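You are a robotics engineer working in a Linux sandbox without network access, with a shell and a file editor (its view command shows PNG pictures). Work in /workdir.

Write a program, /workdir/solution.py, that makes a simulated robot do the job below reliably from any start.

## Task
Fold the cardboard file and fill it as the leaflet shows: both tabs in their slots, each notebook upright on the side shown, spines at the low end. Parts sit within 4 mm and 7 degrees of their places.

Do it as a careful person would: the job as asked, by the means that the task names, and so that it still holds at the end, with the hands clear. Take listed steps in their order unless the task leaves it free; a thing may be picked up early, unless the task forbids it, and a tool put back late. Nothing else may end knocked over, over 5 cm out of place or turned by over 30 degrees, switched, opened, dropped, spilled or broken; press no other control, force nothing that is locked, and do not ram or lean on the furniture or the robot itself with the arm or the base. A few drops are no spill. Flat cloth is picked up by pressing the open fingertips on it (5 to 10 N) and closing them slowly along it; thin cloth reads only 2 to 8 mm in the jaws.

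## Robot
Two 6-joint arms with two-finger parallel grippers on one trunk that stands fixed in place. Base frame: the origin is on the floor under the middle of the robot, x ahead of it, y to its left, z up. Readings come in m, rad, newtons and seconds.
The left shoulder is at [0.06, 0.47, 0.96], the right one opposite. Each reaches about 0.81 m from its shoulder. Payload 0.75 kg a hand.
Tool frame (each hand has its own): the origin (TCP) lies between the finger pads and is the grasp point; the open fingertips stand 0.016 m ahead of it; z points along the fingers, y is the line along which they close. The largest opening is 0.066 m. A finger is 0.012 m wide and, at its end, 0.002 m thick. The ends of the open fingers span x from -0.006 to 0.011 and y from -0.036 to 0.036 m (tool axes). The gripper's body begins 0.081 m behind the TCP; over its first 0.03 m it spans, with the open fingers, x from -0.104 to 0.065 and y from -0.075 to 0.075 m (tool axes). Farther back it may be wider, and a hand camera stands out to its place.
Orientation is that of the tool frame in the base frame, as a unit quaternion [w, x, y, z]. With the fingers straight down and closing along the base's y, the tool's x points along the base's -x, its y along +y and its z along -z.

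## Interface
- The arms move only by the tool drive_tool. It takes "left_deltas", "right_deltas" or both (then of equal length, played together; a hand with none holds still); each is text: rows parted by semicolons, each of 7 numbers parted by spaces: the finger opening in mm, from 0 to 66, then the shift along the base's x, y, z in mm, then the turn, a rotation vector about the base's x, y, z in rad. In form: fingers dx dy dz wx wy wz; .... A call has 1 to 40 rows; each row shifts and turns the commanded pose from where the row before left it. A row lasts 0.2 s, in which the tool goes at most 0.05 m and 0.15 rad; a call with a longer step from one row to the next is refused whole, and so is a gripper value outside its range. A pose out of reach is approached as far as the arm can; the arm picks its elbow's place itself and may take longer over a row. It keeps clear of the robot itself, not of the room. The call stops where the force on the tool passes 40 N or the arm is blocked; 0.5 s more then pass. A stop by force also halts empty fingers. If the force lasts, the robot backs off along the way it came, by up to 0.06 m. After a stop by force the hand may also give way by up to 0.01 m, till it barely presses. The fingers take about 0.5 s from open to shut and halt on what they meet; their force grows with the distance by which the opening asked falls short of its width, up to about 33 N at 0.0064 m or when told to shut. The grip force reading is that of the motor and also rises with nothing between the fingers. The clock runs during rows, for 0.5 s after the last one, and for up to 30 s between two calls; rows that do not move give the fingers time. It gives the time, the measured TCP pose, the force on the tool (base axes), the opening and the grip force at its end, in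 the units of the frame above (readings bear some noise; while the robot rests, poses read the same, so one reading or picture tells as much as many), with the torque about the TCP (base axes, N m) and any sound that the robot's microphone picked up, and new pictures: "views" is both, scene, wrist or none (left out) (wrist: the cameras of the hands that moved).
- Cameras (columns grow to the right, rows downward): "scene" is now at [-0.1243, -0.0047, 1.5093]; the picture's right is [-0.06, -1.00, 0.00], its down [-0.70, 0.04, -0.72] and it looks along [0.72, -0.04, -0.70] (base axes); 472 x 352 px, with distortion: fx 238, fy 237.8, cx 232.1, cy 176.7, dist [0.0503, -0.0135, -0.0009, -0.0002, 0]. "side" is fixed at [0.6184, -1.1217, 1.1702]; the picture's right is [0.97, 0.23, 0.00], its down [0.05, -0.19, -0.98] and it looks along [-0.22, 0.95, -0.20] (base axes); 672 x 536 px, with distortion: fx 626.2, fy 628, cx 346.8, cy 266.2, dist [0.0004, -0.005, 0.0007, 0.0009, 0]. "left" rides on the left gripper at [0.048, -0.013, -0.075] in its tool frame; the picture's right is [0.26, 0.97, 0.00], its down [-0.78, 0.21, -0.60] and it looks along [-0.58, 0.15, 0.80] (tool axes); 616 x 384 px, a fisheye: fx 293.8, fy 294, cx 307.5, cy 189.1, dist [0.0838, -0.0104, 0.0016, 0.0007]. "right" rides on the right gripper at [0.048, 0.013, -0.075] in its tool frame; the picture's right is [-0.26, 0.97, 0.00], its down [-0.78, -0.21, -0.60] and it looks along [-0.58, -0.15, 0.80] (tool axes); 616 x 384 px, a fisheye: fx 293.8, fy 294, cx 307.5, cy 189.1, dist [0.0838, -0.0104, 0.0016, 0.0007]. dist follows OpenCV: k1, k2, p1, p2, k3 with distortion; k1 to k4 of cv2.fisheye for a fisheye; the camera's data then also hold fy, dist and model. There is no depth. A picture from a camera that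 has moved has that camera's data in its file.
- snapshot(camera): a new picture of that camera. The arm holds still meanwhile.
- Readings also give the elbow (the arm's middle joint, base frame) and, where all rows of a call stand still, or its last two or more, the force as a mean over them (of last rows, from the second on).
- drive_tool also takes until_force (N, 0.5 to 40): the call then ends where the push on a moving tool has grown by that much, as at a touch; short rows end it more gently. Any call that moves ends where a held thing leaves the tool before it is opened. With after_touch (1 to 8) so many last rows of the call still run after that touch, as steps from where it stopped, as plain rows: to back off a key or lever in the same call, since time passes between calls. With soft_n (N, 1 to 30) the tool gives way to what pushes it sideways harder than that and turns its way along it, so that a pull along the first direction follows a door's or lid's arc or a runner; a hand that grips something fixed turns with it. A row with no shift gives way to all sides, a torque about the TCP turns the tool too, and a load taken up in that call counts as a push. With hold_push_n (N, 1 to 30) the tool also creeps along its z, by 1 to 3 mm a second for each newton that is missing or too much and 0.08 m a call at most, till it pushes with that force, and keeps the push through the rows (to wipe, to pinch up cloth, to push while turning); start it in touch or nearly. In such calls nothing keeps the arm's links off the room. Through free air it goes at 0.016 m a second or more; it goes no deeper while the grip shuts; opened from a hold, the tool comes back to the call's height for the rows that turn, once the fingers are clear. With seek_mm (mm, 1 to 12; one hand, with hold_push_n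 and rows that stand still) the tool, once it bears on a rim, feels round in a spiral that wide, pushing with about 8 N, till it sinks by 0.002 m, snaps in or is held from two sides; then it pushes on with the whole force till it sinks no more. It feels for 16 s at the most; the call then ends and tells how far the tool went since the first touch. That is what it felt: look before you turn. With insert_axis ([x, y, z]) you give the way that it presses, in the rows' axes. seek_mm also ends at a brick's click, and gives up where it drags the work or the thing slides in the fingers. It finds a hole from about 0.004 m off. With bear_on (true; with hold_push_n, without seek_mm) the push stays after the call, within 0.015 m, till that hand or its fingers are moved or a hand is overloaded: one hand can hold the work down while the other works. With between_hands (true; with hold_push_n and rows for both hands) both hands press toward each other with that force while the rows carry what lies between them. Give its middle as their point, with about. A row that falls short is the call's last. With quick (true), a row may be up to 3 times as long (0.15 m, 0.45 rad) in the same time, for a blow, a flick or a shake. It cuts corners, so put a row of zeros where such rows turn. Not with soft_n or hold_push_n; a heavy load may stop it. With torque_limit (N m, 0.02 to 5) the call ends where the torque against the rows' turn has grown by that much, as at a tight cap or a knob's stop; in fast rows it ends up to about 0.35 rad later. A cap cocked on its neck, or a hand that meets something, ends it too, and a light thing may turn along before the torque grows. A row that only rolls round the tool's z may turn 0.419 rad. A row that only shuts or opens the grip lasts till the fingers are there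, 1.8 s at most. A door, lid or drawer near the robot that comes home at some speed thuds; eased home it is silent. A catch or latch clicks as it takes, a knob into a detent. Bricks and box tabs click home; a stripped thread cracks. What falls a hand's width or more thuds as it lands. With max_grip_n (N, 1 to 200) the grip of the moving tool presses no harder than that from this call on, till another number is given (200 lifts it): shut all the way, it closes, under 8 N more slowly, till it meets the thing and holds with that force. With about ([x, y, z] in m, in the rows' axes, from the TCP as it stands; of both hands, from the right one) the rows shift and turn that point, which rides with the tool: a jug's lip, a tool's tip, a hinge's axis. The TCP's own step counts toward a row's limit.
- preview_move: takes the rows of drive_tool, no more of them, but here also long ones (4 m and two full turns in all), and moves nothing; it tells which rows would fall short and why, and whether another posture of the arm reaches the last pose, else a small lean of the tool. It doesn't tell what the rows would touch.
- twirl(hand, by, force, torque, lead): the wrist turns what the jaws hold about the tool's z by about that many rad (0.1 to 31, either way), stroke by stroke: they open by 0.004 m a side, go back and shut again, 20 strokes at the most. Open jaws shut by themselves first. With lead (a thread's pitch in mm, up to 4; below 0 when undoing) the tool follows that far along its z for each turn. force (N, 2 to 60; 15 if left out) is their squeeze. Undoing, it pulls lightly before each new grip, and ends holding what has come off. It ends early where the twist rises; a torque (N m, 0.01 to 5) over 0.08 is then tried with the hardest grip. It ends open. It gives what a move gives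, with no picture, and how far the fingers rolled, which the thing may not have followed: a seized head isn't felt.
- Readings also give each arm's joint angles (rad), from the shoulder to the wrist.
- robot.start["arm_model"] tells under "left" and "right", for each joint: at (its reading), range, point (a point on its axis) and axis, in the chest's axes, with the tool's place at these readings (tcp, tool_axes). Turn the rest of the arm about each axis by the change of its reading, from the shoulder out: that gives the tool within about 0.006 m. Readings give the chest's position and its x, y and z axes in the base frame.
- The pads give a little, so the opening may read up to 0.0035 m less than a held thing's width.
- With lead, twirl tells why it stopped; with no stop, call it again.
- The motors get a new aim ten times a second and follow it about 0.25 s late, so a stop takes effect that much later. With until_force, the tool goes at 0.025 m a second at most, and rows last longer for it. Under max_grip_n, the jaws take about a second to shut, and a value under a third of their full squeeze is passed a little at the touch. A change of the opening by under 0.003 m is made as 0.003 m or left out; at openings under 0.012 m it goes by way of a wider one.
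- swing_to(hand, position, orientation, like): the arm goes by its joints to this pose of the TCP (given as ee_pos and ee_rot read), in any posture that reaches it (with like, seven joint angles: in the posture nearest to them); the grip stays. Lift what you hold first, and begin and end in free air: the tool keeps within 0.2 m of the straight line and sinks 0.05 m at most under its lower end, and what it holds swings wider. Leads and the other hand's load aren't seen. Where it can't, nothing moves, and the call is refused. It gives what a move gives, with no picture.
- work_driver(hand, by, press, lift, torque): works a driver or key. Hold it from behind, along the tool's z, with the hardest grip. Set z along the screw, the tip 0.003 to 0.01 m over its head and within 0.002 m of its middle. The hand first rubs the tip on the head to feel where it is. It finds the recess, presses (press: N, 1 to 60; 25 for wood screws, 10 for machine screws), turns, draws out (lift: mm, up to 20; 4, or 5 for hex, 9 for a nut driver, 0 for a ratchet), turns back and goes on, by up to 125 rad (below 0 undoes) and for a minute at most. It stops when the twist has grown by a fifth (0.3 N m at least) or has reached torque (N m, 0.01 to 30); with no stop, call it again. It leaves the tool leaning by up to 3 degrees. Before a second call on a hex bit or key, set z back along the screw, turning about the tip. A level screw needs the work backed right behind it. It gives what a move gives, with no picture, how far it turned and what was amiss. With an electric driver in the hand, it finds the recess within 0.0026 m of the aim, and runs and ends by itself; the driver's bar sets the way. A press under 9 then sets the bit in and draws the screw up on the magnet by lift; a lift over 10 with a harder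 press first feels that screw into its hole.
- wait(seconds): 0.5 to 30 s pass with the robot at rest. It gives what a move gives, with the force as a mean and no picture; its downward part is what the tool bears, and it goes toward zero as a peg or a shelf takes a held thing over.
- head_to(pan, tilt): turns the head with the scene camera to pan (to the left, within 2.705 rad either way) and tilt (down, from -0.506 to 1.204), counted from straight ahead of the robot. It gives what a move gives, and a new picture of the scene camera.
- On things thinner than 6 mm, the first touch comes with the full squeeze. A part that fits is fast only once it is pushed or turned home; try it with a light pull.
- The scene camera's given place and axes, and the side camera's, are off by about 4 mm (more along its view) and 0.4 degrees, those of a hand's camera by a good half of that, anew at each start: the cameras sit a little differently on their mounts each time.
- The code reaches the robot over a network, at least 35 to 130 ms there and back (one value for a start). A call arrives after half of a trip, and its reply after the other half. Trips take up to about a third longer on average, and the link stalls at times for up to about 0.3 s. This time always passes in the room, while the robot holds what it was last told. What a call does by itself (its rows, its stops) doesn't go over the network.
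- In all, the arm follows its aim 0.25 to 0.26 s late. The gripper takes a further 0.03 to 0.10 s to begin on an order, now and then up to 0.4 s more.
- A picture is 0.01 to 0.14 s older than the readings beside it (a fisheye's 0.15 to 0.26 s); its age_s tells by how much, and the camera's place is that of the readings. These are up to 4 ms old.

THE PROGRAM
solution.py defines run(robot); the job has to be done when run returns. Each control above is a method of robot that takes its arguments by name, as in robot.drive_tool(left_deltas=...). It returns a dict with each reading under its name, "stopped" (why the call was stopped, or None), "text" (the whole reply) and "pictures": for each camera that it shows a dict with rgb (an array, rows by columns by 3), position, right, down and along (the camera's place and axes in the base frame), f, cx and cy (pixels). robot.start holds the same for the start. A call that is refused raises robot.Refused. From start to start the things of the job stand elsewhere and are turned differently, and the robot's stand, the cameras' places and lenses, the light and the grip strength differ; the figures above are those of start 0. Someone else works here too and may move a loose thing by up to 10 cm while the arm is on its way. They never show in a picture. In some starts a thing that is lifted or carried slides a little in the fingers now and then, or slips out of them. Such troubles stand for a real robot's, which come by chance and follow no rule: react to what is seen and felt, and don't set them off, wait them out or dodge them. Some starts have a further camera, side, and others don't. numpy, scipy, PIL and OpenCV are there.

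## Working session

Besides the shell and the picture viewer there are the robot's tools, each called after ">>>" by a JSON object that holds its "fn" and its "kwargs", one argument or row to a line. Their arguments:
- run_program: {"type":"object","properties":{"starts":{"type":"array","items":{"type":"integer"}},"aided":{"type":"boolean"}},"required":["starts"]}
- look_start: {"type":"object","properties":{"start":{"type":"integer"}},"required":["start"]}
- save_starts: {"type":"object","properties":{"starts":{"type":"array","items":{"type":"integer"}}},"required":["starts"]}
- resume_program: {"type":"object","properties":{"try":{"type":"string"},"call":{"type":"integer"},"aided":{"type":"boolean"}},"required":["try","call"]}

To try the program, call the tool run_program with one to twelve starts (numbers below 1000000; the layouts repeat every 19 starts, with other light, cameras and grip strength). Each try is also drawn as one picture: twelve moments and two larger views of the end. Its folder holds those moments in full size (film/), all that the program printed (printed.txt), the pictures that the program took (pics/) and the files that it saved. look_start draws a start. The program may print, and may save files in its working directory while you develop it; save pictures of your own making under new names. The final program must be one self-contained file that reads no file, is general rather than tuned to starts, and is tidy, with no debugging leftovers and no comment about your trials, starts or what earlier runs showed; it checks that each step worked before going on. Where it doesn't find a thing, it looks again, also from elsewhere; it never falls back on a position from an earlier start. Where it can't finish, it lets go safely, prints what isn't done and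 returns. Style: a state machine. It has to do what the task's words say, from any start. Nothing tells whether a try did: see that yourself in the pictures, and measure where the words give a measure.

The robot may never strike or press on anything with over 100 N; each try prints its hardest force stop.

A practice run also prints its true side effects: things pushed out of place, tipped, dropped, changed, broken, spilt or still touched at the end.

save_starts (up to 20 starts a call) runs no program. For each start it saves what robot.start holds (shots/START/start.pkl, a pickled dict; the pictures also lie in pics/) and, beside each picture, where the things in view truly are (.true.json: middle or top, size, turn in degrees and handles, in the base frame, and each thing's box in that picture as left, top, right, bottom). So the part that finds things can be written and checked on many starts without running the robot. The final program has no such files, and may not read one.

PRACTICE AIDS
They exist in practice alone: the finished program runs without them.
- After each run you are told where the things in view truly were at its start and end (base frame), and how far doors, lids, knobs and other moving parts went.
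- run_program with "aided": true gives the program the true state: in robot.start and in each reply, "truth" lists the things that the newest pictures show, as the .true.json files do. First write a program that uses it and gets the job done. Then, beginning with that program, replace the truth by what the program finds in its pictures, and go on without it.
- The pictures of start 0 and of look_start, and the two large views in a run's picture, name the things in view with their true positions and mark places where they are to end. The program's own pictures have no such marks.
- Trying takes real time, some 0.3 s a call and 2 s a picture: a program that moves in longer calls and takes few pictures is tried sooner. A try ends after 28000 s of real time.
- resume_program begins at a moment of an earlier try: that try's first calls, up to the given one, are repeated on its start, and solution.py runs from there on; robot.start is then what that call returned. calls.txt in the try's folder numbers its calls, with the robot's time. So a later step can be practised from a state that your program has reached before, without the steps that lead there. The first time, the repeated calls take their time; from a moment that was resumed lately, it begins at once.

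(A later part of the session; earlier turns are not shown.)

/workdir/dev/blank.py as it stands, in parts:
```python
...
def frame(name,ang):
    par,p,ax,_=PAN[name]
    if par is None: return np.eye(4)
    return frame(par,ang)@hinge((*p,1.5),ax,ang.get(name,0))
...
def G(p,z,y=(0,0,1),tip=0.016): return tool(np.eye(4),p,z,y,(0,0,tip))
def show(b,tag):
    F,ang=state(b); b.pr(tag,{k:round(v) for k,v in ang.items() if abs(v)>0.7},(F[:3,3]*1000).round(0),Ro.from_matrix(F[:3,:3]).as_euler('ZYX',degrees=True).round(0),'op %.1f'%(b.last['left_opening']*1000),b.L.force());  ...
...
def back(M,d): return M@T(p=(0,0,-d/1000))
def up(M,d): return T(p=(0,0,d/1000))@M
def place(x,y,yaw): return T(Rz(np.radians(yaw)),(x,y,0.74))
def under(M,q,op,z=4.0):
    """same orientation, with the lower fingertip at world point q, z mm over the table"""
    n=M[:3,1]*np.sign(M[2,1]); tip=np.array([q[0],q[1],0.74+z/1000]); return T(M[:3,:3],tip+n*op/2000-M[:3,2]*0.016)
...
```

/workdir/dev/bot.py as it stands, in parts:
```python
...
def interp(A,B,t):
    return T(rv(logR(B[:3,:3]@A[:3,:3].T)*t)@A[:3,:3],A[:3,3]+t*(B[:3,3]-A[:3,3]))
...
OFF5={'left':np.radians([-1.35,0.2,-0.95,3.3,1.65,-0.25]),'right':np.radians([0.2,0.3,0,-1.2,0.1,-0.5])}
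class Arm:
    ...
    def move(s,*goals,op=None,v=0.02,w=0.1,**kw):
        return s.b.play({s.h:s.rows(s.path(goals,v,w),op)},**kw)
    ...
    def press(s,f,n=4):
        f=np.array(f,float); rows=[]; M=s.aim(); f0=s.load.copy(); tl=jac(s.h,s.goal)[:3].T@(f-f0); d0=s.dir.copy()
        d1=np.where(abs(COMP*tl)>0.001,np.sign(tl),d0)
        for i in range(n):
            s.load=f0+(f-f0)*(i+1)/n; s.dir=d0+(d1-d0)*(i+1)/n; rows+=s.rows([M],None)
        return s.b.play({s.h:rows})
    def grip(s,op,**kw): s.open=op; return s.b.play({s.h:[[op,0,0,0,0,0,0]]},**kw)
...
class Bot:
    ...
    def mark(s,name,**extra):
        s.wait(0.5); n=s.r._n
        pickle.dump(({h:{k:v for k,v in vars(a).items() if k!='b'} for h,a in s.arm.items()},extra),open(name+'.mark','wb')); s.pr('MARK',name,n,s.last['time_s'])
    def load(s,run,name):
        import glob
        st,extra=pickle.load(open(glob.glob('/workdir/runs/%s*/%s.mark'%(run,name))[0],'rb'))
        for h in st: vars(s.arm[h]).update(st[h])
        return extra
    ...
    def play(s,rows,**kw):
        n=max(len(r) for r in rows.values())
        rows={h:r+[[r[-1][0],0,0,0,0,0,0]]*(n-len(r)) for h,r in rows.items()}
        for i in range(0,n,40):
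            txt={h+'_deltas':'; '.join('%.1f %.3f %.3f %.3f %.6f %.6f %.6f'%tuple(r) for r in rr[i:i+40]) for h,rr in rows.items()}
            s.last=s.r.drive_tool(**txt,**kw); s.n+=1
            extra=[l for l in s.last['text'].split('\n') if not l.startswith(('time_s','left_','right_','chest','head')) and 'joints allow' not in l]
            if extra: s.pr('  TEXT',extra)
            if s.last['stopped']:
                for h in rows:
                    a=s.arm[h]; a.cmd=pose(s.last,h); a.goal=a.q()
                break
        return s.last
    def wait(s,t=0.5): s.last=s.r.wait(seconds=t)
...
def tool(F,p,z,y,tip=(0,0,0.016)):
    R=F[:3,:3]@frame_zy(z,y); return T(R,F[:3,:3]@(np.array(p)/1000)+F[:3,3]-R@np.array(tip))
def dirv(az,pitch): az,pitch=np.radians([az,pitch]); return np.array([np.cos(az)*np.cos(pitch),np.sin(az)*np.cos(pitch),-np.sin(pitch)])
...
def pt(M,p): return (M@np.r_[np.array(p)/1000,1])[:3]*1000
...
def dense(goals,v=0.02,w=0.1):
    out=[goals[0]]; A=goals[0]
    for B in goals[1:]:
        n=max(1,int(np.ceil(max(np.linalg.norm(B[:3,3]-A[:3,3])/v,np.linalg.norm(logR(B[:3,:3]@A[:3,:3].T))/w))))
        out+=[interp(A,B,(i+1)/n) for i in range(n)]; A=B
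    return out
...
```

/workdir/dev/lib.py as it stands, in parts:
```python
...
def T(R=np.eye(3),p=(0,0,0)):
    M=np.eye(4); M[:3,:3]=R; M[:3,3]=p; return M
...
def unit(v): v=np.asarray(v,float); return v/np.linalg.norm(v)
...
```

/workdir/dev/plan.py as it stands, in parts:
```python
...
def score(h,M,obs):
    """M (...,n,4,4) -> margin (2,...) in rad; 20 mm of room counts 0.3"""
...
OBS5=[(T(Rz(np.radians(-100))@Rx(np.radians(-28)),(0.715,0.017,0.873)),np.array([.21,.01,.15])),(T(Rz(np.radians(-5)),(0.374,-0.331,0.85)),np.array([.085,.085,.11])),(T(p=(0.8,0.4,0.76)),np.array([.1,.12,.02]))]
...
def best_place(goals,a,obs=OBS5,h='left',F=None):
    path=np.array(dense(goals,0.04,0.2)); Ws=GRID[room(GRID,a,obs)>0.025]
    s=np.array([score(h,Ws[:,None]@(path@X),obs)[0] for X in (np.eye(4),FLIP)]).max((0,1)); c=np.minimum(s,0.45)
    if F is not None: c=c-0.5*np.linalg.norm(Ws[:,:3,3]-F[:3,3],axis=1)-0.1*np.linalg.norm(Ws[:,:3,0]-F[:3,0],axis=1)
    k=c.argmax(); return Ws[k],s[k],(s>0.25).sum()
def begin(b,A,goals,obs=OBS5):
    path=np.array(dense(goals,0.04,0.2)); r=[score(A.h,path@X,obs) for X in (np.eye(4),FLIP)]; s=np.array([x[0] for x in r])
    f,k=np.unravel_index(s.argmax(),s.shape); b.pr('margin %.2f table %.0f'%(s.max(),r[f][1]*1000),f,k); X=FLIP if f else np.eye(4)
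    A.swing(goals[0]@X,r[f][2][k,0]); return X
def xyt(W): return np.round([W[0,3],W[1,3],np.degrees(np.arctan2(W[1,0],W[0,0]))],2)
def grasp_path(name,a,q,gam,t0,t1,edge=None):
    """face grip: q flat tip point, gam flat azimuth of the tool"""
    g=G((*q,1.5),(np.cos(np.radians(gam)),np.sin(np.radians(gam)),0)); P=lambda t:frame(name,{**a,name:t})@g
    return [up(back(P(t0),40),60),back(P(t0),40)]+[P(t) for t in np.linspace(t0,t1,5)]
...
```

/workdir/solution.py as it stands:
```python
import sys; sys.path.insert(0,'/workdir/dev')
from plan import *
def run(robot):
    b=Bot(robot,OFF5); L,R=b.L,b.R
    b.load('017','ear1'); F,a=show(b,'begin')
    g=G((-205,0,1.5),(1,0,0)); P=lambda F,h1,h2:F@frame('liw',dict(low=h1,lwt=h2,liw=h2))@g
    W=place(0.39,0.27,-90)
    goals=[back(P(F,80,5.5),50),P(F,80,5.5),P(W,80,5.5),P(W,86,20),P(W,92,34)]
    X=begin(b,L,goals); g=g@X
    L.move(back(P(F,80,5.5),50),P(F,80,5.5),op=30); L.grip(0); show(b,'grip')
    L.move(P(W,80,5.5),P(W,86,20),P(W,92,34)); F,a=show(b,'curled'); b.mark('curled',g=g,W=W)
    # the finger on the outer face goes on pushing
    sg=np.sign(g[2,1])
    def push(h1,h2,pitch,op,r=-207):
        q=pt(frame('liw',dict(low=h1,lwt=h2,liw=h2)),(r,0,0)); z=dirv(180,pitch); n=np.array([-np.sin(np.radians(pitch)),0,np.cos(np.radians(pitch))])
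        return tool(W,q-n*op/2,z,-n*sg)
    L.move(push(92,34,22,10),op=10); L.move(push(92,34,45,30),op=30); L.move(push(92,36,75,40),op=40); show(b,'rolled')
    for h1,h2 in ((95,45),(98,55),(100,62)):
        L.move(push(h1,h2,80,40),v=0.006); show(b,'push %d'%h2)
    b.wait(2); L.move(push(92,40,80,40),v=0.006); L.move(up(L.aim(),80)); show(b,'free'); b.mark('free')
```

View /workdir/dev/a.png

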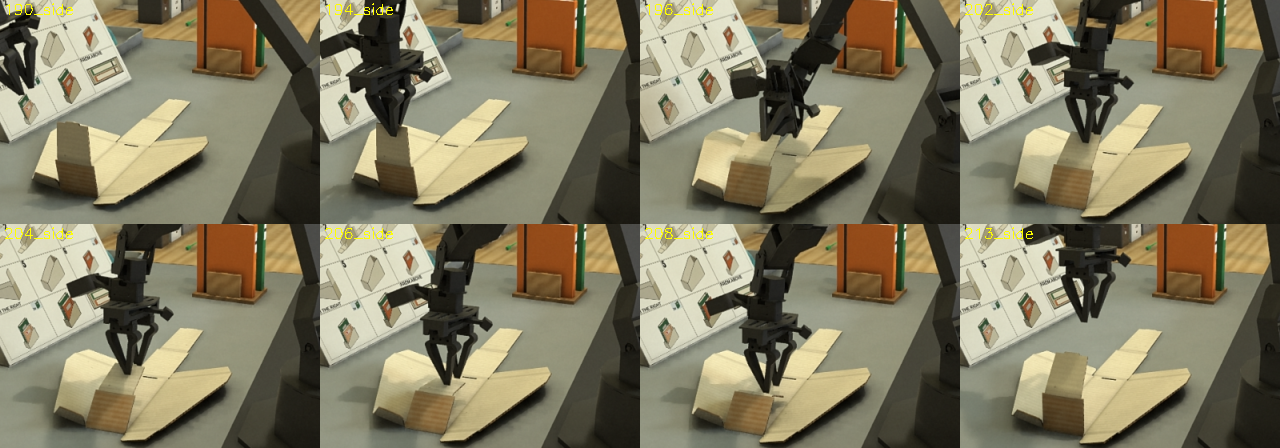

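```bash
cd /workdir; for r in 011 012 013; do echo == $r; cat runs/$r*/solution.py | tail -14; cut -c1-110 runs/$r*/out.txt | tail -24; done
```

```text
== 011
def run(robot):
    b=Bot(robot,OFF5); L,R=b.L,b.R
    F=b.load('009','held')['F']; b.angles(); F=trueF(b); L.open=0
    up=np.array([0,0,1.])
    P=lambda x,y,z,az=0,p=48:tool(F,(x,y,z),dirv(az,p),up)
    L.swing(P(-160,-60,40)); L.move(P(-170,-60,15),P(-160,0,12))
    def arc(a,r=42):
        p=pt(hinge((-97.4,0,1.5),(0,1,0),a),(-97.4-r,0,-2)); return P(*p,0,48+max(0,a-90)*0.3)
    for a in (90,110,130,150,165,178):
        L.move(*[arc(x) for x in np.linspace(35,a,8)],v=0.01); b.angles('push %d'%a); b.pr(L.err(),L.force())
        if a>140: b.snap('left')
        L.move(*[arc(x) for x in np.linspace(a,35,8)],v=0.01); b.angles('   back')
    b.snap('left')
    b.wait(20); b.angles('20s')
 {'lwt': 6, 'liw': 10, 'low': 42} ([0.417, 0.074, 0.741], -95.0, 0)
push 90 {'lwt': 6, 'low': 87, 'liw': 10} ([0.417, 0.074, 0.742], -95.0, 0)
[ 0.13  1.34 -2.7   0.1   0.16  0.29] [-2.5  2.1 -2. ]
   back {'lwt': 6, 'low': 49, 'liw': 10} ([0.416, 0.074, 0.741], -95.0, 0)
push 110 {'lwt': 6, 'low': 108, 'liw': 10} ([0.417, 0.074, 0.741], -95.0, 0)
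[ 0.35  1.54 -1.62  0.06  0.14  0.2 ] [-0.8  1.5 -3.5]
   back {'lwt': 6, 'low': 52, 'liw': 10} ([0.417, 0.074, 0.741], -95.0, 0)
push 130 {'low': 129, 'lwt': 6, 'liw': 10} ([0.417, 0.074, 0.741], -95.0, 0)
[ 1.82  1.12 -0.04 -0.09 -0.35  0.27] [-5.2  4.3  2.4]
   back {'lwt': 6, 'low': 65, 'liw': 10} ([0.417, 0.074, 0.741], -95.0, 0)
  TEXT ['left hand out of reach, approached as far as the arm can: row 14 (row 14: joint 6 at its end (1 is at
push 150 {'low': 137, 'lwt': 6, 'liw': 10} ([0.415, 0.074, 0.741], -95.0, 0)
[-3.05  9.05  6.   -4.29  1.24 -1.09] [-6.   4.4  3.1]
   back {'lwt': 6, 'low': 72, 'liw': 10} ([0.415, 0.074, 0.741], -95.0, 0)
  TEXT ['left hand out of reach, approached as far as the arm can: row 15 (row 15: joint 6 at its end (1 is at
push 165 {'low': 139, 'lwt': 6, 'liw': 10} ([0.415, 0.074, 0.741], -95.0, 0)
[-3.33 14.76 13.26 -8.19  1.11 -1.24] [-5.8  5.2  5.8]
   back {'lwt': 6, 'low': 76, 'liw': 10} ([0.416, 0.074, 0.741], -95.0, 0)
  TEXT ['left hand out of reach, approached as far as the arm can: row 15 (row 15: joint 6 at its end (1 is at
push 178 {'low': 141, 'lwt': 6, 'liw': 10} ([0.416, 0.074, 0.741], -95.0, 0)
[ -3.77  18.43  20.24 -11.95   1.1   -1.59] [-6.2  5.7  9.8]
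   back {'lwt': 6, 'low': 79, 'liw': 10} ([0.417, 0.074, 0.741], -95.0, 0)
20s {'lwt': 6, 'low': 79, 'liw': 10} ([0.417, 0.074, 0.741], -95.0, 0)
== 012
    F=b.load('009','held')['F']; b.angles(); F=trueF(b); L.open=0
    up=np.array([0,0,1.])
    P=lambda x,y,z,az=0,p=48:tool(F,(x,y,z),dirv(az,p),up)
    L.swing(P(-160,-60,40)); L.move(P(-170,-60,15),P(-160,0,12))
    def arc(a,r=42):
        p=pt(hinge((-97.4,0,1.5),(0,1,0),a),(-97.4-r,0,-2)); return P(*p,0,48+max(0,a-50)*0.4)
    for a,t,n in ((130,0,1),(130,30,1),(130,0,6),(145,0,1),(160,0,1),(160,30,1),(175,0,1)):
        for k in range(n):
            L.move(*[arc(x) for x in np.linspace(40,a,8)],v=0.01)
            if k==n-1: b.angles('push %d %d %d'%(a,t,n)); b.pr(L.err(),L.force(),L.q())
            if t: b.wait(t)
            L.move(*[arc(x) for x in np.linspace(a,40,8)],v=0.01)
        b.angles('   back')
    b.wait(30); b.angles('30s')
[ -2.69  31.17  19.05 -17.31   2.1   -1.48] [-4.6  4.9  2.1] [0.52 0.52 1.8  0.61 0.74 3.05]
   back {'liw': 10, 'lwt': 4, 'low': 52} ([0.417, 0.074, 0.741], -95.0, 0)
  TEXT ['left hand out of reach, approached as far as the arm can: row 14 (row 14: joint 6 at its end (1 is at
push 145 0 1 {'lwt': 4, 'liw': 10, 'low': 91} ([0.417, 0.074, 0.741], -95.0, 0)
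[ -1.73  40.9   24.23 -22.68   2.62  -2.13] [-5.5  4.5  2.2] [0.52 0.53 1.8  0.6  0.74 3.06]
   back {'liw': 10, 'lwt': 4, 'low': 52} ([0.417, 0.074, 0.741], -95.0, 0)
  TEXT ['left hand out of reach, approached as far as the arm can: row 37 (row 37: the arm would meet the othe
  TEXT ['left hand out of reach, approached as far as the arm can: row 1 (row 1: the arm would meet the other 
push 160 0 1 {'lwt': 8, 'low': 110, 'liw': 13} ([0.409, 0.074, 0.741], -94.0, 0)
[-3.79 44.85 24.05 21.17  7.8  45.57] [-0.6  0.2  1.1] [ 0.73  0.89  1.11 -0.1   1.55  1.44]
  TEXT ['left hand out of reach, approached as far as the arm can: row 27 (row 27: joint 6 at its end (1 is at
   back {'lwt': 6, 'low': 61, 'liw': 10} ([0.41, 0.074, 0.741], -94.0, 0)
  TEXT ['left hand out of reach, approached as far as the arm can: row 7 (row 7: joint 6 at its end (1 is at t
push 160 30 1 {'liw': 10, 'lwt': 6, 'low': 93} ([0.41, 0.074, 0.741], -94.0, 0)
[  5.25  46.19  54.22   4.09  40.67 155.17] [-6.2  2.6  1. ] [0.48 0.54 1.71 0.63 0.9  2.73]
  TEXT ['left hand out of reach, approached as far as the arm can: row 7 (row 7: joint 6 at its end (1 is at t
   back {'lwt': 5, 'low': 61, 'liw': 10} ([0.41, 0.074, 0.741], -94.0, 0)
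  TEXT ['left hand out of reach, approached as far as the arm can: row 6 (row 6: joint 6 at its end (1 is at t
  TEXT ['left hand out of reach, approached as far as the arm can: row 1 (row 1: joint 6 at its end (1 is at t
push 175 0 1 {'lwt': 5, 'low': 87, 'liw': 10} ([0.41, 0.074, 0.741], -94.0, 0)
[  11.36   56.27   41.23    2.93  -34.19 -164.33] [ 7.1 -2.7 -3.8] [0.51 0.49 1.91 0.81 0.54 3.06]
  TEXT ['left hand out of reach, approached as far as the arm can: row 35 (row 35: the arm would meet the othe
   back {'lwt': 18, 'liw': 25, 'low': 63} ([0.408, 0.074, 0.742], -91.0, 0)
30s {'lwt': 15, 'liw': 21, 'low': 66} ([0.408, 0.074, 0.741], -91.0, 0)
== 013
    F=b.load('009','held')['F']; b.angles(); F=trueF(b); L.open=0
    def arc(a,r=42):
        p=pt(hinge((-97.4,0,1.5),(0,1,0),a),(-97.4-r,0,-2)); return P(*p,0,48+max(0,a-50)*0.45)
    P=lambda x,y,z,az=0,p=48:tool(F,(x,y,z),dirv(az,p),(0,0,1) if p<80 else (1,0,0))
    o=options('left',[P(-160,-60,40),P(-170,-60,15),P(-160,0,12)]+[arc(x) for x in range(40,170,10)]); b.pr(o)
    if o[0][1]: P0=P; P=lambda *a:P0(*a)@FLIP
    L.swing(P(-160,-60,40),o[0][2]); L.move(P(-170,-60,15),P(-160,0,12))
    for a,t,n in ((90,0,1),(90,0,5),(90,10,1),(90,30,1),(90,60,1),(90,180,1),(120,0,1),(120,30,1),(135,0,1),(150,0,1),(165,0,1)):
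        for k in range(n):
            L.move(*[arc(x) for x in np.linspace(40,a,8)],v=0.01)
            if k==n-1: b.angles('push %d %d %d'%(a,t,n)); b.pr(L.err(),L.force())
            for i in range(0,t,30): b.wait(min(t,30))
            L.move(*[arc(x) for x in np.linspace(a,40,8)],v=0.01)
        b.angles('   back')
   back {'lwt': 6, 'low': 51, 'liw': 10} ([0.414, 0.074, 0.742], -95.0, 0)
push 90 60 1 {'lwt': 6, 'low': 87, 'liw': 10} ([0.414, 0.074, 0.741], -95.0, 0)
[-0.05  2.76 -1.99  0.13  0.1   0.17] [-2.9  2.5 -1.7]
   back {'lwt': 6, 'low': 51, 'liw': 10} ([0.413, 0.074, 0.742], -95.0, 0)
push 90 180 1 {'lwt': 6, 'low': 86, 'liw': 10} ([0.414, 0.074, 0.742], -95.0, 0)
[ 0.54  2.78 -0.94 -0.12  0.21  0.28] [-3.7  2.6 -1. ]
   back {'lwt': 6, 'low': 50, 'liw': 10} ([0.413, 0.073, 0.741], -95.0, 0)
push 120 0 1 {'lwt': 6, 'low': 110, 'liw': 10} ([0.414, 0.073, 0.741], -95.0, 0)
[ 4.34  6.95  2.43 -0.03 -0.36  0.55] [-5.4 10.7  3.4]
   back {'lwt': 6, 'low': 56, 'liw': 10} ([0.414, 0.073, 0.741], -95.0, 0)
push 120 30 1 {'lwt': 6, 'low': 111, 'liw': 10} ([0.415, 0.073, 0.741], -95.0, 0)
[ 3.79  6.63  1.89 -0.03 -0.25  0.55] [-5.9  9.6  3.9]
   back {'lwt': 6, 'low': 63, 'liw': 10} ([0.415, 0.073, 0.741], -95.0, 0)
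push 135 0 1 {'lwt': 6, 'low': 102, 'liw': 10} ([0.421, 0.071, 0.741], -96.0, 0)
[18.19 21.59 10.71 -0.89 -1.27  0.99] [-4.1 28.5 12.9]
   back {'lwt': 6, 'low': 63, 'liw': 10} ([0.416, 0.071, 0.741], -95.0, 0)
  TEXT ['left hand out of reach, approached as far as the arm can: row 14 (row 14: the arm would meet the othe
push 150 0 1 {'lwt': 6, 'low': 100, 'liw': 10} ([0.423, 0.07, 0.741], -96.0, 0)
[20.55 30.82 19.75 -7.13 -0.72  0.93] [-0.8 20.6 12.6]
   back {'lwt': 6, 'liw': 10, 'low': 63} ([0.417, 0.07, 0.741], -95.0, 0)
  TEXT ['left hand out of reach, approached as far as the arm can: row 14 (row 14: the arm would meet the othe
push 165 0 1 {'lwt': 6, 'low': 99, 'liw': 10} ([0.424, 0.068, 0.741], -96.0, 0)
[ 20.45  38.    29.57 -14.11  -0.39   1.09] [-3.6 28.3 13.7]
   back {'lwt': 6, 'liw': 10, 'low': 63} ([0.419, 0.069, 0.741], -95.0, 0)
```

```bash
cd /workdir; cat > solution.py <<'EOF'
import sys; sys.path.insert(0,'/workdir/dev')
from plan import *
def run(robot):
    b=Bot(robot,OFF5); L,R=b.L,b.R
    b.load('016','free'); F,a=show(b,'begin')
    g=G((-205,0,1.5),(1,0,0)); P=lambda F,h1,h2:F@frame('liw',dict(low=h1,lwt=h2,liw=h2))@g
    W=place(0.39,0.26,-90)
    path=[P(W,42,5),P(W,20,20),P(W,0,35),P(W,0,50),P(W,0,62),P(W,0,73)]
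    L.move(up(L.aim(),40)); X=begin(b,L,[back(P(F,42,5),50),P(F,42,5)]+path); g=g@X
    L.move(back(P(F,42,5),50),P(F,42,5),op=30); L.grip(0); show(b,'grip')
    for M in path: L.move(M@X); F,a=show(b,'curl')
    b.mark('curled',g=g,W=W)
    sg=np.sign(g[2,1])
    def push(h1,h2,pitch,op,r=-207):
        q=pt(frame('liw',dict(low=h1,lwt=h2,liw=h2)),(r,0,0)); z=dirv(180,pitch); n=np.array([-np.sin(np.radians(pitch)),0,np.cos(np.radians(pitch))])
        return tool(W,q-n*op/2,z,-n*sg)
    L.move(push(0,73,38,10),op=10); L.move(push(0,73,55,24),op=24); L.move(push(0,75,80,30),op=30); show(b,'rolled')
    for h2 in (82,89):
        L.move(push(0,h2,85,30),v=0.006); show(b,'push %d'%h2)
    b.wait(2); L.move(push(0,70,85,30),push(0,55,85,30),v=0.01); L.move(up(L.aim(),80)); show(b,'free'); b.mark('free')
EOF
```

```text
(no output)
```

>>> {"fn": "resume_program", "kwargs": {
  "try": "016_start5",
  "call": 133,
  "aided": true
}}

```text
start 5: the program ran to its end; ended at 189 s after 32 calls; force stops 0; side effects: none; picture: runs/021_start5/film.png
truly, at the start (base frame, m): cardboard file middle [0.419, 0.108, 0.741], turned -96.0 degrees; orange notebook middle [0.377, -0.295, 0.842], turned -5.0 degrees; green notebook middle [0.371, -0.367, 0.855], turned -5.0 degrees; cardboard file first side middle [0.337, 0.104, 0.741], turned to -0.0 degrees (shut 90.0, open 0.0); cardboard file first side tall ear middle [0.319, 0.01, 0.741], turned to 0.0 degrees (shut 90.0, open 0.0); cardboard file tall outer wall middle [0.403, -0.049, 0.741], turned to 0.0 degrees (shut 90.0, open 0.0); notebook rack middle [0.374, -0.331, 0.775], turned -95.0 degrees; cardboard file second side middle [0.499, 0.088, 0.741], turned to -0.0 degrees (shut 90.0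, open 0.0); cardboard file first side low ear middle [0.372, 0.22, 0.741], turned to 0.0 degrees (shut 90.0, open 0.0); cardboard file second side tall ear middle [0.498, -0.008, 0.741], turned to 0.0 degrees (shut 90.0, open 0.0); cardboard file tall wall top middle [0.397, -0.113, 0.741], turned to -0.0 degrees (shut 90.0, open 0.0); cardboard file low outer wall middle [0.432, 0.234, 0.741], turned to 0.0 degrees (shut 90.0, open 0.0); cardboard file tall inner wall middle [0.391, -0.175, 0.741], turned to -0.0 degrees (shut 90.0, open 0.0); cardboard file second side low ear middle [0.488, 0.209, 0.741], turned to 0.0 degrees (shut 90.0, open 0.0); cardboard file low wall top middle [0.435, 0.266, 0.741], turned to -0.0 degrees (shut 90.0, open 0.0); cardboard file low inner wall middle [0.438, 0.297, 0.741], turned to -0.0 degrees (shut 90.0, open 0.0)
truly, at the end (base frame, m): cardboard file middle [0.391, 0.247, 0.741], turned -90.0 degrees; orange notebook middle [0.377, -0.297, 0.842], turned -5.0 degrees; green notebook middle [0.37, -0.369, 0.855], turned -5.0 degrees; cardboard file low inner wall middle [0.392, 0.398, 0.784], turned to 88.7 degrees (shut 90.0, open 0.0); cardboard file low wall top middle [0.392, 0.404, 0.756], turned to 6.8 degrees (shut 90.0, open 0.0); cardboard file low outer wall middle [0.392, 0.373, 0.748], turned to 12.8 degrees (shut 90.0, open 0.0); cardboard file first side low ear middle [0.335, 0.355, 0.749], turned to 0.6 degrees (shut 90.0, open 0.0); cardboard file second side low ear middle [0.449, 0.354, 0.75], turned to 0.9 degrees (shut 90.0, open 0.0); cardboard file first side middle [0.312, 0.236, 0.756], turned to 16.6 degrees (shut 90.0, open 0.0); cardboard file second side middle [0.47, 0.235, 0.757], turned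 to 18.0 degrees (shut 90.0, open 0.0); cardboard file first side tall ear middle [0.303, 0.14, 0.758], turned to 0.0 degrees (shut 90.0, open 0.0); cardboard file second side tall ear middle [0.478, 0.139, 0.76], turned to 0.0 degrees (shut 90.0, open 0.0); cardboard file tall outer wall middle [0.39, 0.089, 0.741], turned to -0.0 degrees (shut 90.0, open 0.0); cardboard file tall wall top middle [0.39, 0.025, 0.741], turned to 0.0 degrees (shut 90.0, open 0.0); notebook rack middle [0.374, -0.333, 0.775], turned -95.0 degrees; blue cloth middle [0.8, 0.4, 0.761], its own corners [[0.834, 0.499, 0.741], [0.773, 0.404, 0.741], [0.747, 0.272, 0.741], [0.898, 0.445, 0.744]], 24% lying open
truly, parts that move: cardboard file first side turns from 90 (shut) to 0 (open) degrees: -0 at the start, -0 to 16.9 on the way, 16.6 at the end; cardboard file first side tall ear turns from 90 (shut) to 0 (open) degrees: 0 at the start, 0 to 0 on the way, 0 at the end; cardboard file tall outer wall turns from 90 (shut) to 0 (open) degrees: 0 at the start, 0 to 0.5 on the way, -0 at the end; cardboard file second side turns from 90 (shut) to 0 (open) degrees: -0 at the start, -0 to 18.4 on the way, 18 at the end; cardboard file first side low ear turns from 90 (shut) to 0 (open) degrees: 0 at the start, 0 to 0.6 on the way, 0.6 at the end; cardboard file second side tall ear turns from 90 (shut) to 0 (open) degrees: 0 at the start, 0 to 0 on the way, 0 at the end; cardboard file tall wall top turns from 90 (shut) to 0 (open) degrees: -0 at the start, -0 to -0 on the way, 0 at the end; cardboard file low outer wall turns from 90 (shut) to 0 (open) degrees: 0 at the start, 0 to 42.5 on the way, 12.8 at the end
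```

```bash
cd /workdir; dev/o; python3 dev/show.py . side 4 0.8 120 200 520 480 -8:
```

```text
/workdir/runs/021_start5
begin {'liw': 7, 'lwt': 3, 'low': 42, 'ssle': 1, 'fs': 17, 'ss': 18} [376. 240. 740.] [-90.   0.   0.] op 44.9 [-1.  -1.6 -3.9]
margin 0.46 table 22 1 0
grip {'liw': 8, 'lwt': 4, 'low': 40, 'ssle': 1, 'fs': 17, 'ss': 18} [376. 240. 740.] [-90.  -0.  -0.] op 1.7 [0.9 1.4 2.8]
curl {'liw': 8, 'lwt': 5, 'low': 38, 'ssle': 1, 'fs': 17, 'ss': 18} [389. 260. 741.] [-90.   0.  -1.] op 1.7 [-5.9 -2.2  1.7]
curl {'liw': 25, 'lwt': 15, 'low': 19, 'ssle': 1, 'fs': 17, 'ss': 18} [390. 261. 740.] [-90.   0.  -0.] op 1.7 [5.8 0.4 0.1]
curl {'liw': 49, 'lwt': 19, 'low': 1, 'ssle': 1, 'fs': 17, 'ss': 18} [390. 261. 740.] [-90.  -0.  -0.] op 1.7 [ 5.4  1.2 -0.1]
curl {'liw': 79, 'lwt': 17, 'low': 3, 'ssle': 1, 'fs': 17, 'ss': 18} [392. 258. 740.] [-90.  -0.   0.] op 1.7 [-5.5  1.7  1.4]
curl {'liw': 103, 'lwt': 17, 'low': 3, 'ssle': 1, 'fs': 17, 'ss': 18} [391. 258. 740.] [-90.  -0.  -0.] op 1.7 [-5.3  3.8  2.8]
curl {'liw': 125, 'lwt': 17, 'low': 4, 'ssle': 1, 'fs': 17, 'ss': 18} [390. 258. 740.] [-90.  -0.  -0.] op 1.7 [-5.3  4.1  3. ]
MARK curled 20 176.2
rolled {'liw': 130, 'lwt': 12, 'low': 2, 'ssle': 1, 'fs': 17, 'ss': 18} [390. 250. 740.] [-90.   0.  -0.] op 29.9 [ 5.5 -2.3 -2.4]
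push 82 {'liw': 144, 'lwt': 13, 'ssle': 1, 'fs': 17, 'ss': 18} [390. 249. 740.] [-90.   0.  -0.] op 29.9 [ 1.9 -1.1  2.8]
push 89 {'liw': 154, 'lwt': 18, 'ssle': 1, 'fs': 17, 'ss': 18} [392. 248. 740.] [-90.  -0.  -0.] op 29.9 [-5.   3.2  3.8]
free {'liw': 89, 'lwt': 7, 'low': 13, 'ssle': 1, 'fs': 17, 'ss': 18} [391. 247. 740.] [-90.   0.  -0.] op 29.9 [-1.2 -0.1 -4.4]
MARK free 33 189.2
```

View /workdir/dev/a.png

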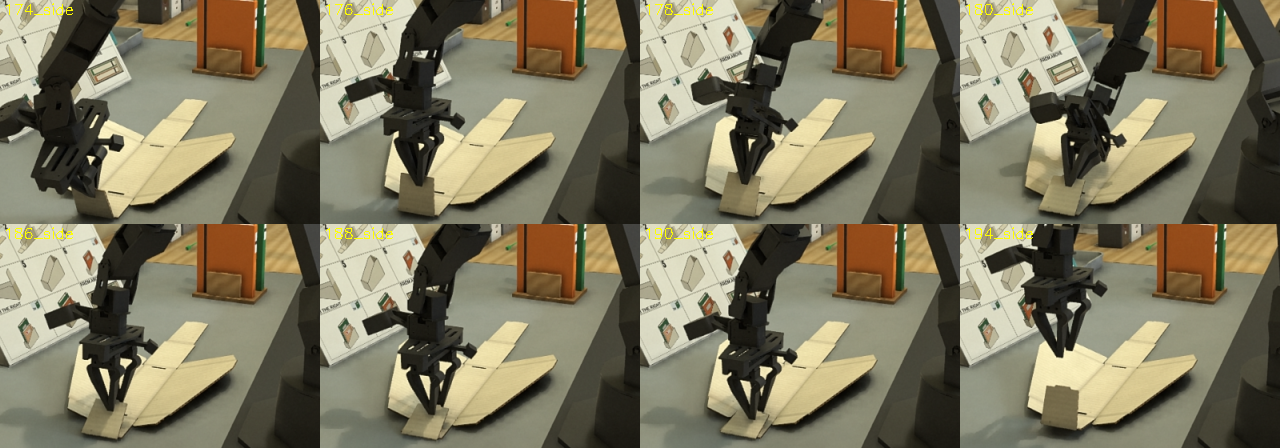

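```bash
cd /workdir; cat >> dev/plan.py <<'EOF'
def marg(h,goals,obs=OBS5):
    path=np.array(dense(goals,0.04,0.2)); return max(score(h,path@X,obs)[0].max() for X in (np.eye(4),FLIP))
def foldop(b,name,F,a,q,gam,t0,t1,W=None,W2=None,rel=None,op=26,lift=True,hold=2):
    """q: flat tip point, gam: flat azimuth of the tool"""
    L=b.L; W=F if W is None else W; W2=W if W2 is None else W2; rel=0.62*t1 if rel is None else rel
    d=np.array([np.cos(np.radians(gam)),np.sin(np.radians(gam)),0]); g=G((*q,1.5),d)
    P=lambda F,t:F@frame(name,{**a,name:t})@g
    if lift:
        U=under(P(F,t0),pt(F@frame(name,a),(*(np.array(q)-4*d[:2]),0))/1000,op); U0=T(p=-0.03*unit(U[:3,2]*[1,1,0]))@U; pre=[up(U0,70),U0,U]
    else: U=P(F,t0); pre=[back(U,60),back(U,30),U]
    X=begin(b,L,pre+[P(F,t0)]+[P(W,t) for t in np.linspace(t0,t1,5)]+[P(W,rel),P(W2,rel),back(P(W2,rel),60)]); g=g@X; U=U@X
    L.move(pre[1]@X,op=op); L.move(U,v=0.008)
    L.move(*[interp(U,P(F,t0),k) for k in (.25,.5,.75,1,1,1)],op=np.array([.77,.55,.3,0,0,0])*op,v=1); show(b,'grip')
    L.move(P(W,t0)); L.move(*[P(W,t) for t in np.linspace(t0,t1,10)]); show(b,'fold %d'%t1)
    b.wait(hold); L.move(*[P(W,t) for t in np.linspace(t1,rel,5)],P(W2,rel)); L.grip(24); L.move(back(L.aim(),60),up(back(L.aim(),60),40)); return show(b,'free '+name)
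EOF
cat > /tmp/t.py <<'EOF'
import sys; sys.path.insert(0,'/workdir/dev')
from plan import *
a=dict(fs=17,ss=17)
for n,q,gs,t1 in (('ssle',(-104,62),(-20,0),135),('fsle',(-104,-62),(20,0),135),('ss',(20,122),(-90,-110,-70),100),('fs',(20,-122),(90,70,110),100)):
  for g in gs:
    W,s,k=best_place(grasp_path(n,a,q,g,42,t1),a,F=place(.38,.24,-90)); print(n,g,xyt(W),round(s,2),k)
EOF
python3 /tmp/t.py
```

```text
ssle -20 [  0.36   0.28 -90.  ] 0.44 293
ssle 0 [   0.44    0.28 -100.  ] 0.42 237
fsle 20 [   0.39    0.25 -100.  ] 0.47 496
fsle 0 [  0.39   0.25 -90.  ] 0.49 419
ss -90 [  0.41   0.25 -30.  ] 0.42 20
ss -110 [  0.41   0.22 -30.  ] 0.1 0
ss -70 [  0.34   0.18 -60.  ] 0.44 107
fs 90 [  0.49   0.25 -90.  ] 0.48 203
fs 70 [   0.49    0.25 -120.  ] 0.49 245
fs 110 [  0.49   0.28 -90.  ] 0.46 273
```

```bash
cd /workdir; python3 - <<'EOF'
s=open('dev/plan.py').read()
s=s.replace("U=under(P(F,t0),pt(F@frame(name,a),(*(np.array(q)-4*d[:2]),0))/1000,op);","c=pt(F@frame(name,a),(*(np.array(q)-4*d[:2]),0))/1000; U=under(P(F,t0),c,op,max(4,c[2]*1000-750));")
s+='''
def flatten(b,F,X0,half=28):
    L=b.L; P=lambda z:tool(F,(X0,0,z),(0,0,-1),(1,0,0)); X=begin(b,L,[P(80),P(0)])
    L.move(P(50)@X,op=2*half); L.move(P(3)@X,v=0.006); L.press((0,0,-10)); show(b,'pressed'); b.wait(2); L.press((0,0,0)); L.move(P(80)@X); return show(b,'flat')
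'''
open('dev/plan.py','w').write(s)
EOF
cat > solution.py <<'EOF'
import sys; sys.path.insert(0,'/workdir/dev')
from plan import *
def run(robot):
    b=Bot(robot,OFF5); L,R=b.L,b.R
    b.load('016','free'); F,a=show(b,'begin'); L.move(up(L.aim(),60))
    F,a=flatten(b,F,-97)
    F,a=foldop(b,'ssle',F,a,(-102,62),-20,42,138,W2=place(0.39,0.25,-92))
    F,a=foldop(b,'fsle',F,a,(-102,-62),20,42,138,W2=place(0.34,0.19,-60)); b.mark('ears')
    F,a=foldop(b,'ss',F,a,(15,115),-70,42,100,W2=place(0.45,0.25,-85))
    F,a=foldop(b,'fs',F,a,(15,-115),90,42,100,W2=place(0.40,0.25,-90)); b.mark('sides')
EOF
```

```text
(no output)
```

>>> {"fn": "resume_program", "kwargs": {
  "try": "016_start5",
  "call": 133,
  "aided": true
}}

```text
start 5: the program ran to its end; ended at 262 s after 65 calls; force stops 1, the hardest at 40 N; side effects: none; picture: runs/022_start5/film.png
truly, at the start (base frame, m): cardboard file middle [0.419, 0.108, 0.741], turned -96.0 degrees; orange notebook middle [0.377, -0.295, 0.842], turned -5.0 degrees; green notebook middle [0.371, -0.367, 0.855], turned -5.0 degrees; cardboard file first side middle [0.337, 0.104, 0.741], turned to -0.0 degrees (shut 90.0, open 0.0); cardboard file first side tall ear middle [0.319, 0.01, 0.741], turned to 0.0 degrees (shut 90.0, open 0.0); cardboard file tall outer wall middle [0.403, -0.049, 0.741], turned to 0.0 degrees (shut 90.0, open 0.0); notebook rack middle [0.374, -0.331, 0.775], turned -95.0 degrees; cardboard file second side middle [0.499, 0.088, 0.741], turned to -0.0 degrees (shut 90.0, open 0.0); cardboard file first side low ear middle [0.372, 0.22, 0.741], turned to 0.0 degrees (shut 90.0, open 0.0); cardboard file second side tall ear middle [0.498, -0.008, 0.741],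 turned to 0.0 degrees (shut 90.0, open 0.0); cardboard file tall wall top middle [0.397, -0.113, 0.741], turned to -0.0 degrees (shut 90.0, open 0.0); cardboard file low outer wall middle [0.432, 0.234, 0.741], turned to 0.0 degrees (shut 90.0, open 0.0); cardboard file tall inner wall middle [0.391, -0.175, 0.741], turned to -0.0 degrees (shut 90.0, open 0.0); cardboard file second side low ear middle [0.488, 0.209, 0.741], turned to 0.0 degrees (shut 90.0, open 0.0); cardboard file low wall top middle [0.435, 0.266, 0.741], turned to -0.0 degrees (shut 90.0, open 0.0); cardboard file low inner wall middle [0.438, 0.297, 0.741], turned to -0.0 degrees (shut 90.0, open 0.0)
truly, at the end (base frame, m): cardboard file middle [0.453, 0.249, 0.741], turned -85.0 degrees; orange notebook middle [0.377, -0.297, 0.842], turned -5.0 degrees; green notebook middle [0.37, -0.369, 0.855], turned -5.0 degrees; cardboard file first side middle [0.374, 0.231, 0.754], turned to 14.1 degrees (shut 90.0, open 0.0); cardboard file first side tall ear middle [0.374, 0.135, 0.756], turned to 0.0 degrees (shut 90.0, open 0.0); cardboard file first side low ear middle [0.391, 0.341, 0.761], turned to 76.2 degrees (shut 90.0, open 0.0); cardboard file second side middle [0.518, 0.242, 0.78], turned to 49.8 degrees (shut 90.0, open 0.0); cardboard file second side low ear middle [0.484, 0.349, 0.77], turned to 75.2 degrees (shut 90.0, open 0.0); cardboard file low outer wall middle [0.443, 0.374, 0.748], turned to 12.9 degrees (shut 90.0, open 0.0); cardboard file low wall top middle [0.44, 0.406, 0.755], turned to 3.2 degrees (shut 90.0, open 0.0); cardboard file second side tall ear middle [0.531, 0.147, 0.786], turned to 0.0 degrees (shut 90.0, open 0.0); cardboard file low inner wall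 middle [0.438, 0.435, 0.767], turned to 6.8 degrees (shut 90.0, open 0.0); cardboard file tall outer wall middle [0.466, 0.091, 0.742], turned to 0.0 degrees (shut 90.0, open 0.0); cardboard file tall wall top middle [0.471, 0.028, 0.742], turned to -0.0 degrees (shut 90.0, open 0.0); cardboard file tall inner wall middle [0.476, -0.035, 0.742], turned to 0.0 degrees (shut 90.0, open 0.0); notebook rack middle [0.374, -0.333, 0.775], turned -95.0 degrees
truly, parts that move: cardboard file first side turns from 90 (shut) to 0 (open) degrees: -0 at the start, -0 to 16.9 on the way, 14.1 at the end; cardboard file first side tall ear turns from 90 (shut) to 0 (open) degrees: 0 at the start, 0 to 0 on the way, 0 at the end; cardboard file tall outer wall turns from 90 (shut) to 0 (open) degrees: 0 at the start, -0.4 to 0.5 on the way, 0 at the end; cardboard file second side turns from 90 (shut) to 0 (open) degrees: -0 at the start, -0 to 93.6 on the way, 49.8 at the end; cardboard file first side low ear turns from 90 (shut) to 0 (open) degrees: 0 at the start, 0 to 136.4 on the way, 76.2 at the end; cardboard file second side tall ear turns from 90 (shut) to 0 (open) degrees: 0 at the start, 0 to 0 on the way, 0 at the end; cardboard file tall wall top turns from 90 (shut) to 0 (open) degrees: -0 at the start, -0 to -0 on the way, -0 at the end; cardboard file low outer wall turns from 90 (shut) to 0 (open) degrees: 0 at the start, 0 to 42.5 on the way, 12.9 at the end
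```

```bash
cd /workdir; dev/o; python3 dev/show.py . side 5 0.7 120 200 520 480
```

```text
/workdir/runs/022_start5
begin {'liw': 7, 'lwt': 3, 'low': 42, 'ssle': 1, 'fs': 17, 'ss': 18} [376. 240. 740.] [-90.   0.   0.] op 44.9 [-1.  -1.6 -3.9]
margin 0.57 table 72 1 0
pressed {'liw': 7, 'lwt': 3, 'ssle': 1, 'fs': 17, 'ss': 18} [376. 240. 740.] [-90.  -0.   0.] op 56.1 [-0.9  0.7 20.9]
flat {'liw': 7, 'lwt': 3, 'low': 12, 'ssle': 1, 'fs': 17, 'ss': 18} [377. 239. 740.] [-90.   0.  -0.] op 56.1 [-1.1  0.4 -4.2]
margin 0.33 table 27 1 0
grip {'liw': 7, 'lwt': 3, 'low': 14, 'ssle': 27, 'fs': 16, 'ss': 15} [368. 228. 742.] [-92.   0.  -4.] op 3.7 [ 3.3 -1.5 -1. ]
fold 138 {'liw': 7, 'lwt': 3, 'low': 14, 'ssle': 135, 'fs': 16, 'ss': 15} [394. 234. 746.] [-77.  -0. -11.] op 1.7 [-5.6  3.1  7.7]
free ssle {'liw': 7, 'lwt': 3, 'low': 14, 'ssle': 76, 'fs': 15, 'ss': 15} [379. 251. 740.] [-94.  -0.  -0.] op 23.8 [-2.   0.3 -4.1]
margin 0.01 table 25 1 0
  TEXT ['stops so far: 1, the hardest at 40 N', 'stopped in row 3 (left hand): the force on the tool passed its limit at 40 N (the readings are from after the stop); the commanded pose is now the measured one']
  TEXT ['stops so far: 1, the hardest at 40 N']
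grip {'liw': 7, 'lwt': 3, 'low': 14, 'fsle': 28, 'ssle': 76, 'fs': 14, 'ss': 15} [384. 241. 743.] [-93.  -0.   5.] op 3.7 [-3.  -0.8 -1.2]
  TEXT ['stops so far: 1, the hardest at 40 N']
  TEXT ['stops so far: 1, the hardest at 40 N']
fold 138 {'liw': 7, 'lwt': 3, 'low': 14, 'fsle': 136, 'ssle': 76, 'fs': 14, 'ss': 15} [367. 252. 747.] [-108.   -0.   12.] op 1.7 [-2.8  3.2  7.1]
  TEXT ['stops so far: 1, the hardest at 40 N']
  TEXT ['stops so far: 1, the hardest at 40 N']
  TEXT ['stops so far: 1, the hardest at 40 N']
free fsle {'liw': 7, 'lwt': 3, 'low': 14, 'fsle': 76, 'ssle': 76, 'fs': 14, 'ss': 15} [354. 197. 740.] [-59.  -0.  -0.] op 23.8 [-0.8 -0.8 -3.9]
MARK ears 39 218.4
margin 0.15 table 25 1 0
  TEXT ['stops so far: 1, the hardest at 40 N']
  TEXT ['stops so far: 1, the hardest at 40 N']
  TEXT ['stops so far: 1, the hardest at 40 N']
grip {'liw': 7, 'lwt': 3, 'low': 14, 'fsle': 76, 'ssle': 76, 'fs': 14, 'ss': 28} [352. 197. 745.] [-61.  -0.   8.] op 3.1 [ 8.4 -0.6 -4. ]
  TEXT ['stops so far: 1, the hardest at 40 N']
  TEXT ['stops so far: 1, the hardest at 40 N']
fold 100 {'liw': 7, 'lwt': 3, 'low': 10, 'fsle': 76, 'ssle': 75, 'fs': 14, 'ss': 94} [351. 195. 742.] [-60.  -0.   4.] op 2.0 [ 4.  -4.2  1.6]
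  TEXT ['stops so far: 1, the hardest at 40 N']
  TEXT ['stops so far: 1, the hardest at 40 N']
  TEXT ['stops so far: 1, the hardest at 40 N']
free ss {'liw': 7, 'lwt': 3, 'low': 13, 'fsle': 76, 'ssle': 75, 'fs': 14, 'ss': 50} [453. 249. 740.] [-85.  -0.   0.] op 23.8 [-15.1   3.5  -1.7]
margin -0.05 table 28 0 0
  TEXT ["left hand out of reach, approached as far as the arm can: row 1 (row 1: the arm would meet the robot's body; short by 0.01 m and 0.017 rad)", 'stops so far: 1, the hardest at 40 N']
  TEXT ['stops so far: 1, the hardest at 40 N']
  TEXT ['stops so far: 1, the hardest at 40 N']
grip {'liw': 7, 'lwt': 3, 'low': 13, 'fsle': 76, 'ssle': 75, 'fs': 14, 'ss': 50} [453. 249. 740.] [-85.  -0.   0.] op 0.0 [-0.8  0.9 -5. ]
  TEXT ['stops so far: 1, the hardest at 40 N']
  TEXT ['stops so far: 1, the hardest at 40 N']
fold 100 {'liw': 7, 'lwt': 3, 'low': 13, 'fsle': 76, 'ssle': 75, 'fs': 14, 'ss': 50} [453. 249. 740.] [-85.  -0.   0.] op 0.0 [-7.3  3.8 -1. ]
  TEXT ['stops so far: 1, the hardest at 40 N']
  TEXT ['stops so far: 1, the hardest at 40 N']
  TEXT ['stops so far: 1, the hardest at 40 N']
free fs {'liw': 7, 'lwt': 3, 'low': 13, 'fsle': 76, 'ssle': 75, 'fs': 14, 'ss': 50} [453. 249. 740.] [-85.  -0.   0.] op 24.1 [ 0.  -0.5 -4.2]
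MARK sides 66 262.2
```

View /workdir/dev/a.png

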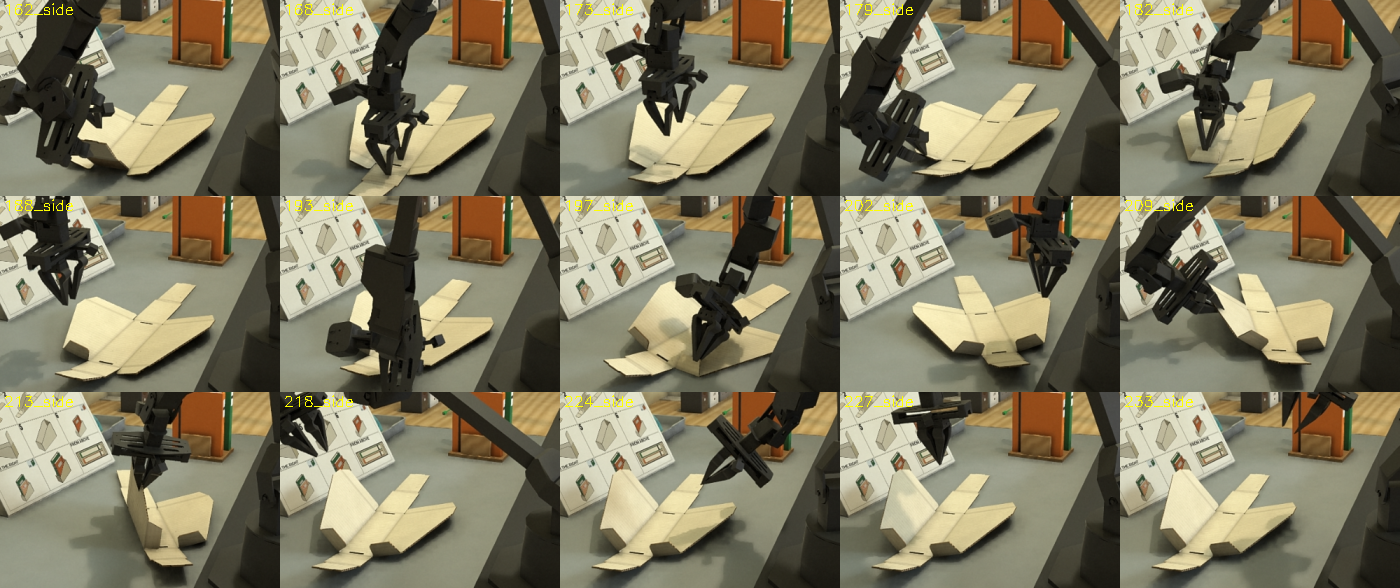

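```bash
cd /workdir; sed -i "s/('time_s','left_','right_','chest','head')/('time_s','left_','right_','chest','head','stops so')/" dev/bot.py; grep wait runs/022*/calls.txt | tail -3; cat > /tmp/t.py <<'EOF'
import sys; sys.path.insert(0,'/workdir/dev')
from plan import *
a=dict(fs=14,ss=50); F=place(.453,.249,-85)
for q in ((15,-115),(-30,-97),(60,-135)):
  print(q,[(g,round(marg('left',[F@M for M in grasp_path('fs',a,q,g,48,100)]),2)) for g in (40,50,60,70,80,90,110,130)])
EOF
python3 /tmp/t.py
cat > solution.py <<'EOF'
import sys; sys.path.insert(0,'/workdir/dev')
from plan import *
def run(robot):
    b=Bot(robot,OFF5); L,R=b.L,b.R
    b.load('022','sides'); F,a=show(b,'begin')
    F,a=foldop(b,'fs',F,a,(-30,-97),55,50,105,W2=place(0.40,0.25,-90)); b.mark('sides')
    g=G((-205,0,1.5),(1,0,0)); P=lambda F,h1,h3:F@frame('liw',dict(low=h1,lwt=10,liw=h3))@g
    W=place(0.39,0.26,-90); c=pt(F@frame('liw',a),(-208,0,0))/1000
    U=under(P(F,25,7),c,30,c[2]*1000-750); U0=T(p=-0.03*unit(U[:3,2]*[1,1,0]))@U
    path=[P(W,40,10),P(W,60,15),P(W,75,20),P(W,80,40),P(W,80,70)]
    X=begin(b,L,[up(U0,70),U0,U,P(F,25,7)]+path); g=g@X; U=U@X
    L.move(U0@X,op=30); L.move(U,v=0.008); L.move(*[interp(U,P(F,25,7),k) for k in (.25,.5,.75,1,1,1)],op=[22,15,8,0,0,0],v=1); show(b,'grip')
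    for M in path: L.move(M@X); F,a=show(b,'curl')
    b.mark('curled',g=g,W=W)
EOF
```

```text
180 233.5 s wait
193 255.1 s wait
198 262.2 s wait
(15, -115) [(40, np.float64(0.4)), (50, np.float64(0.39)), (60, np.float64(0.22)), (70, np.float64(-1.0)), (80, np.float64(0.31)), (90, np.float64(0.55)), (110, np.float64(0.49)), (130, np.float64(0.28))]
(-30, -97) [(40, np.float64(0.4)), (50, np.float64(0.36)), (60, np.float64(0.3)), (70, np.float64(-1.0)), (80, np.float64(0.2)), (90, np.float64(0.44)), (110, np.float64(0.56)), (130, np.float64(0.38))]
(60, -135) [(40, np.float64(0.44)), (50, np.float64(0.33)), (60, np.float64(-1.0)), (70, np.float64(0.17)), (80, np.float64(0.43)), (90, np.float64(0.58)), (110, np.float64(0.39)), (130, np.float64(0.08))]
```

```bash
cd /workdir; sed -i "s/(-30,-97),55,50,105/(-30,-97),48,55,105/" solution.py
```

```text
(no output)
```

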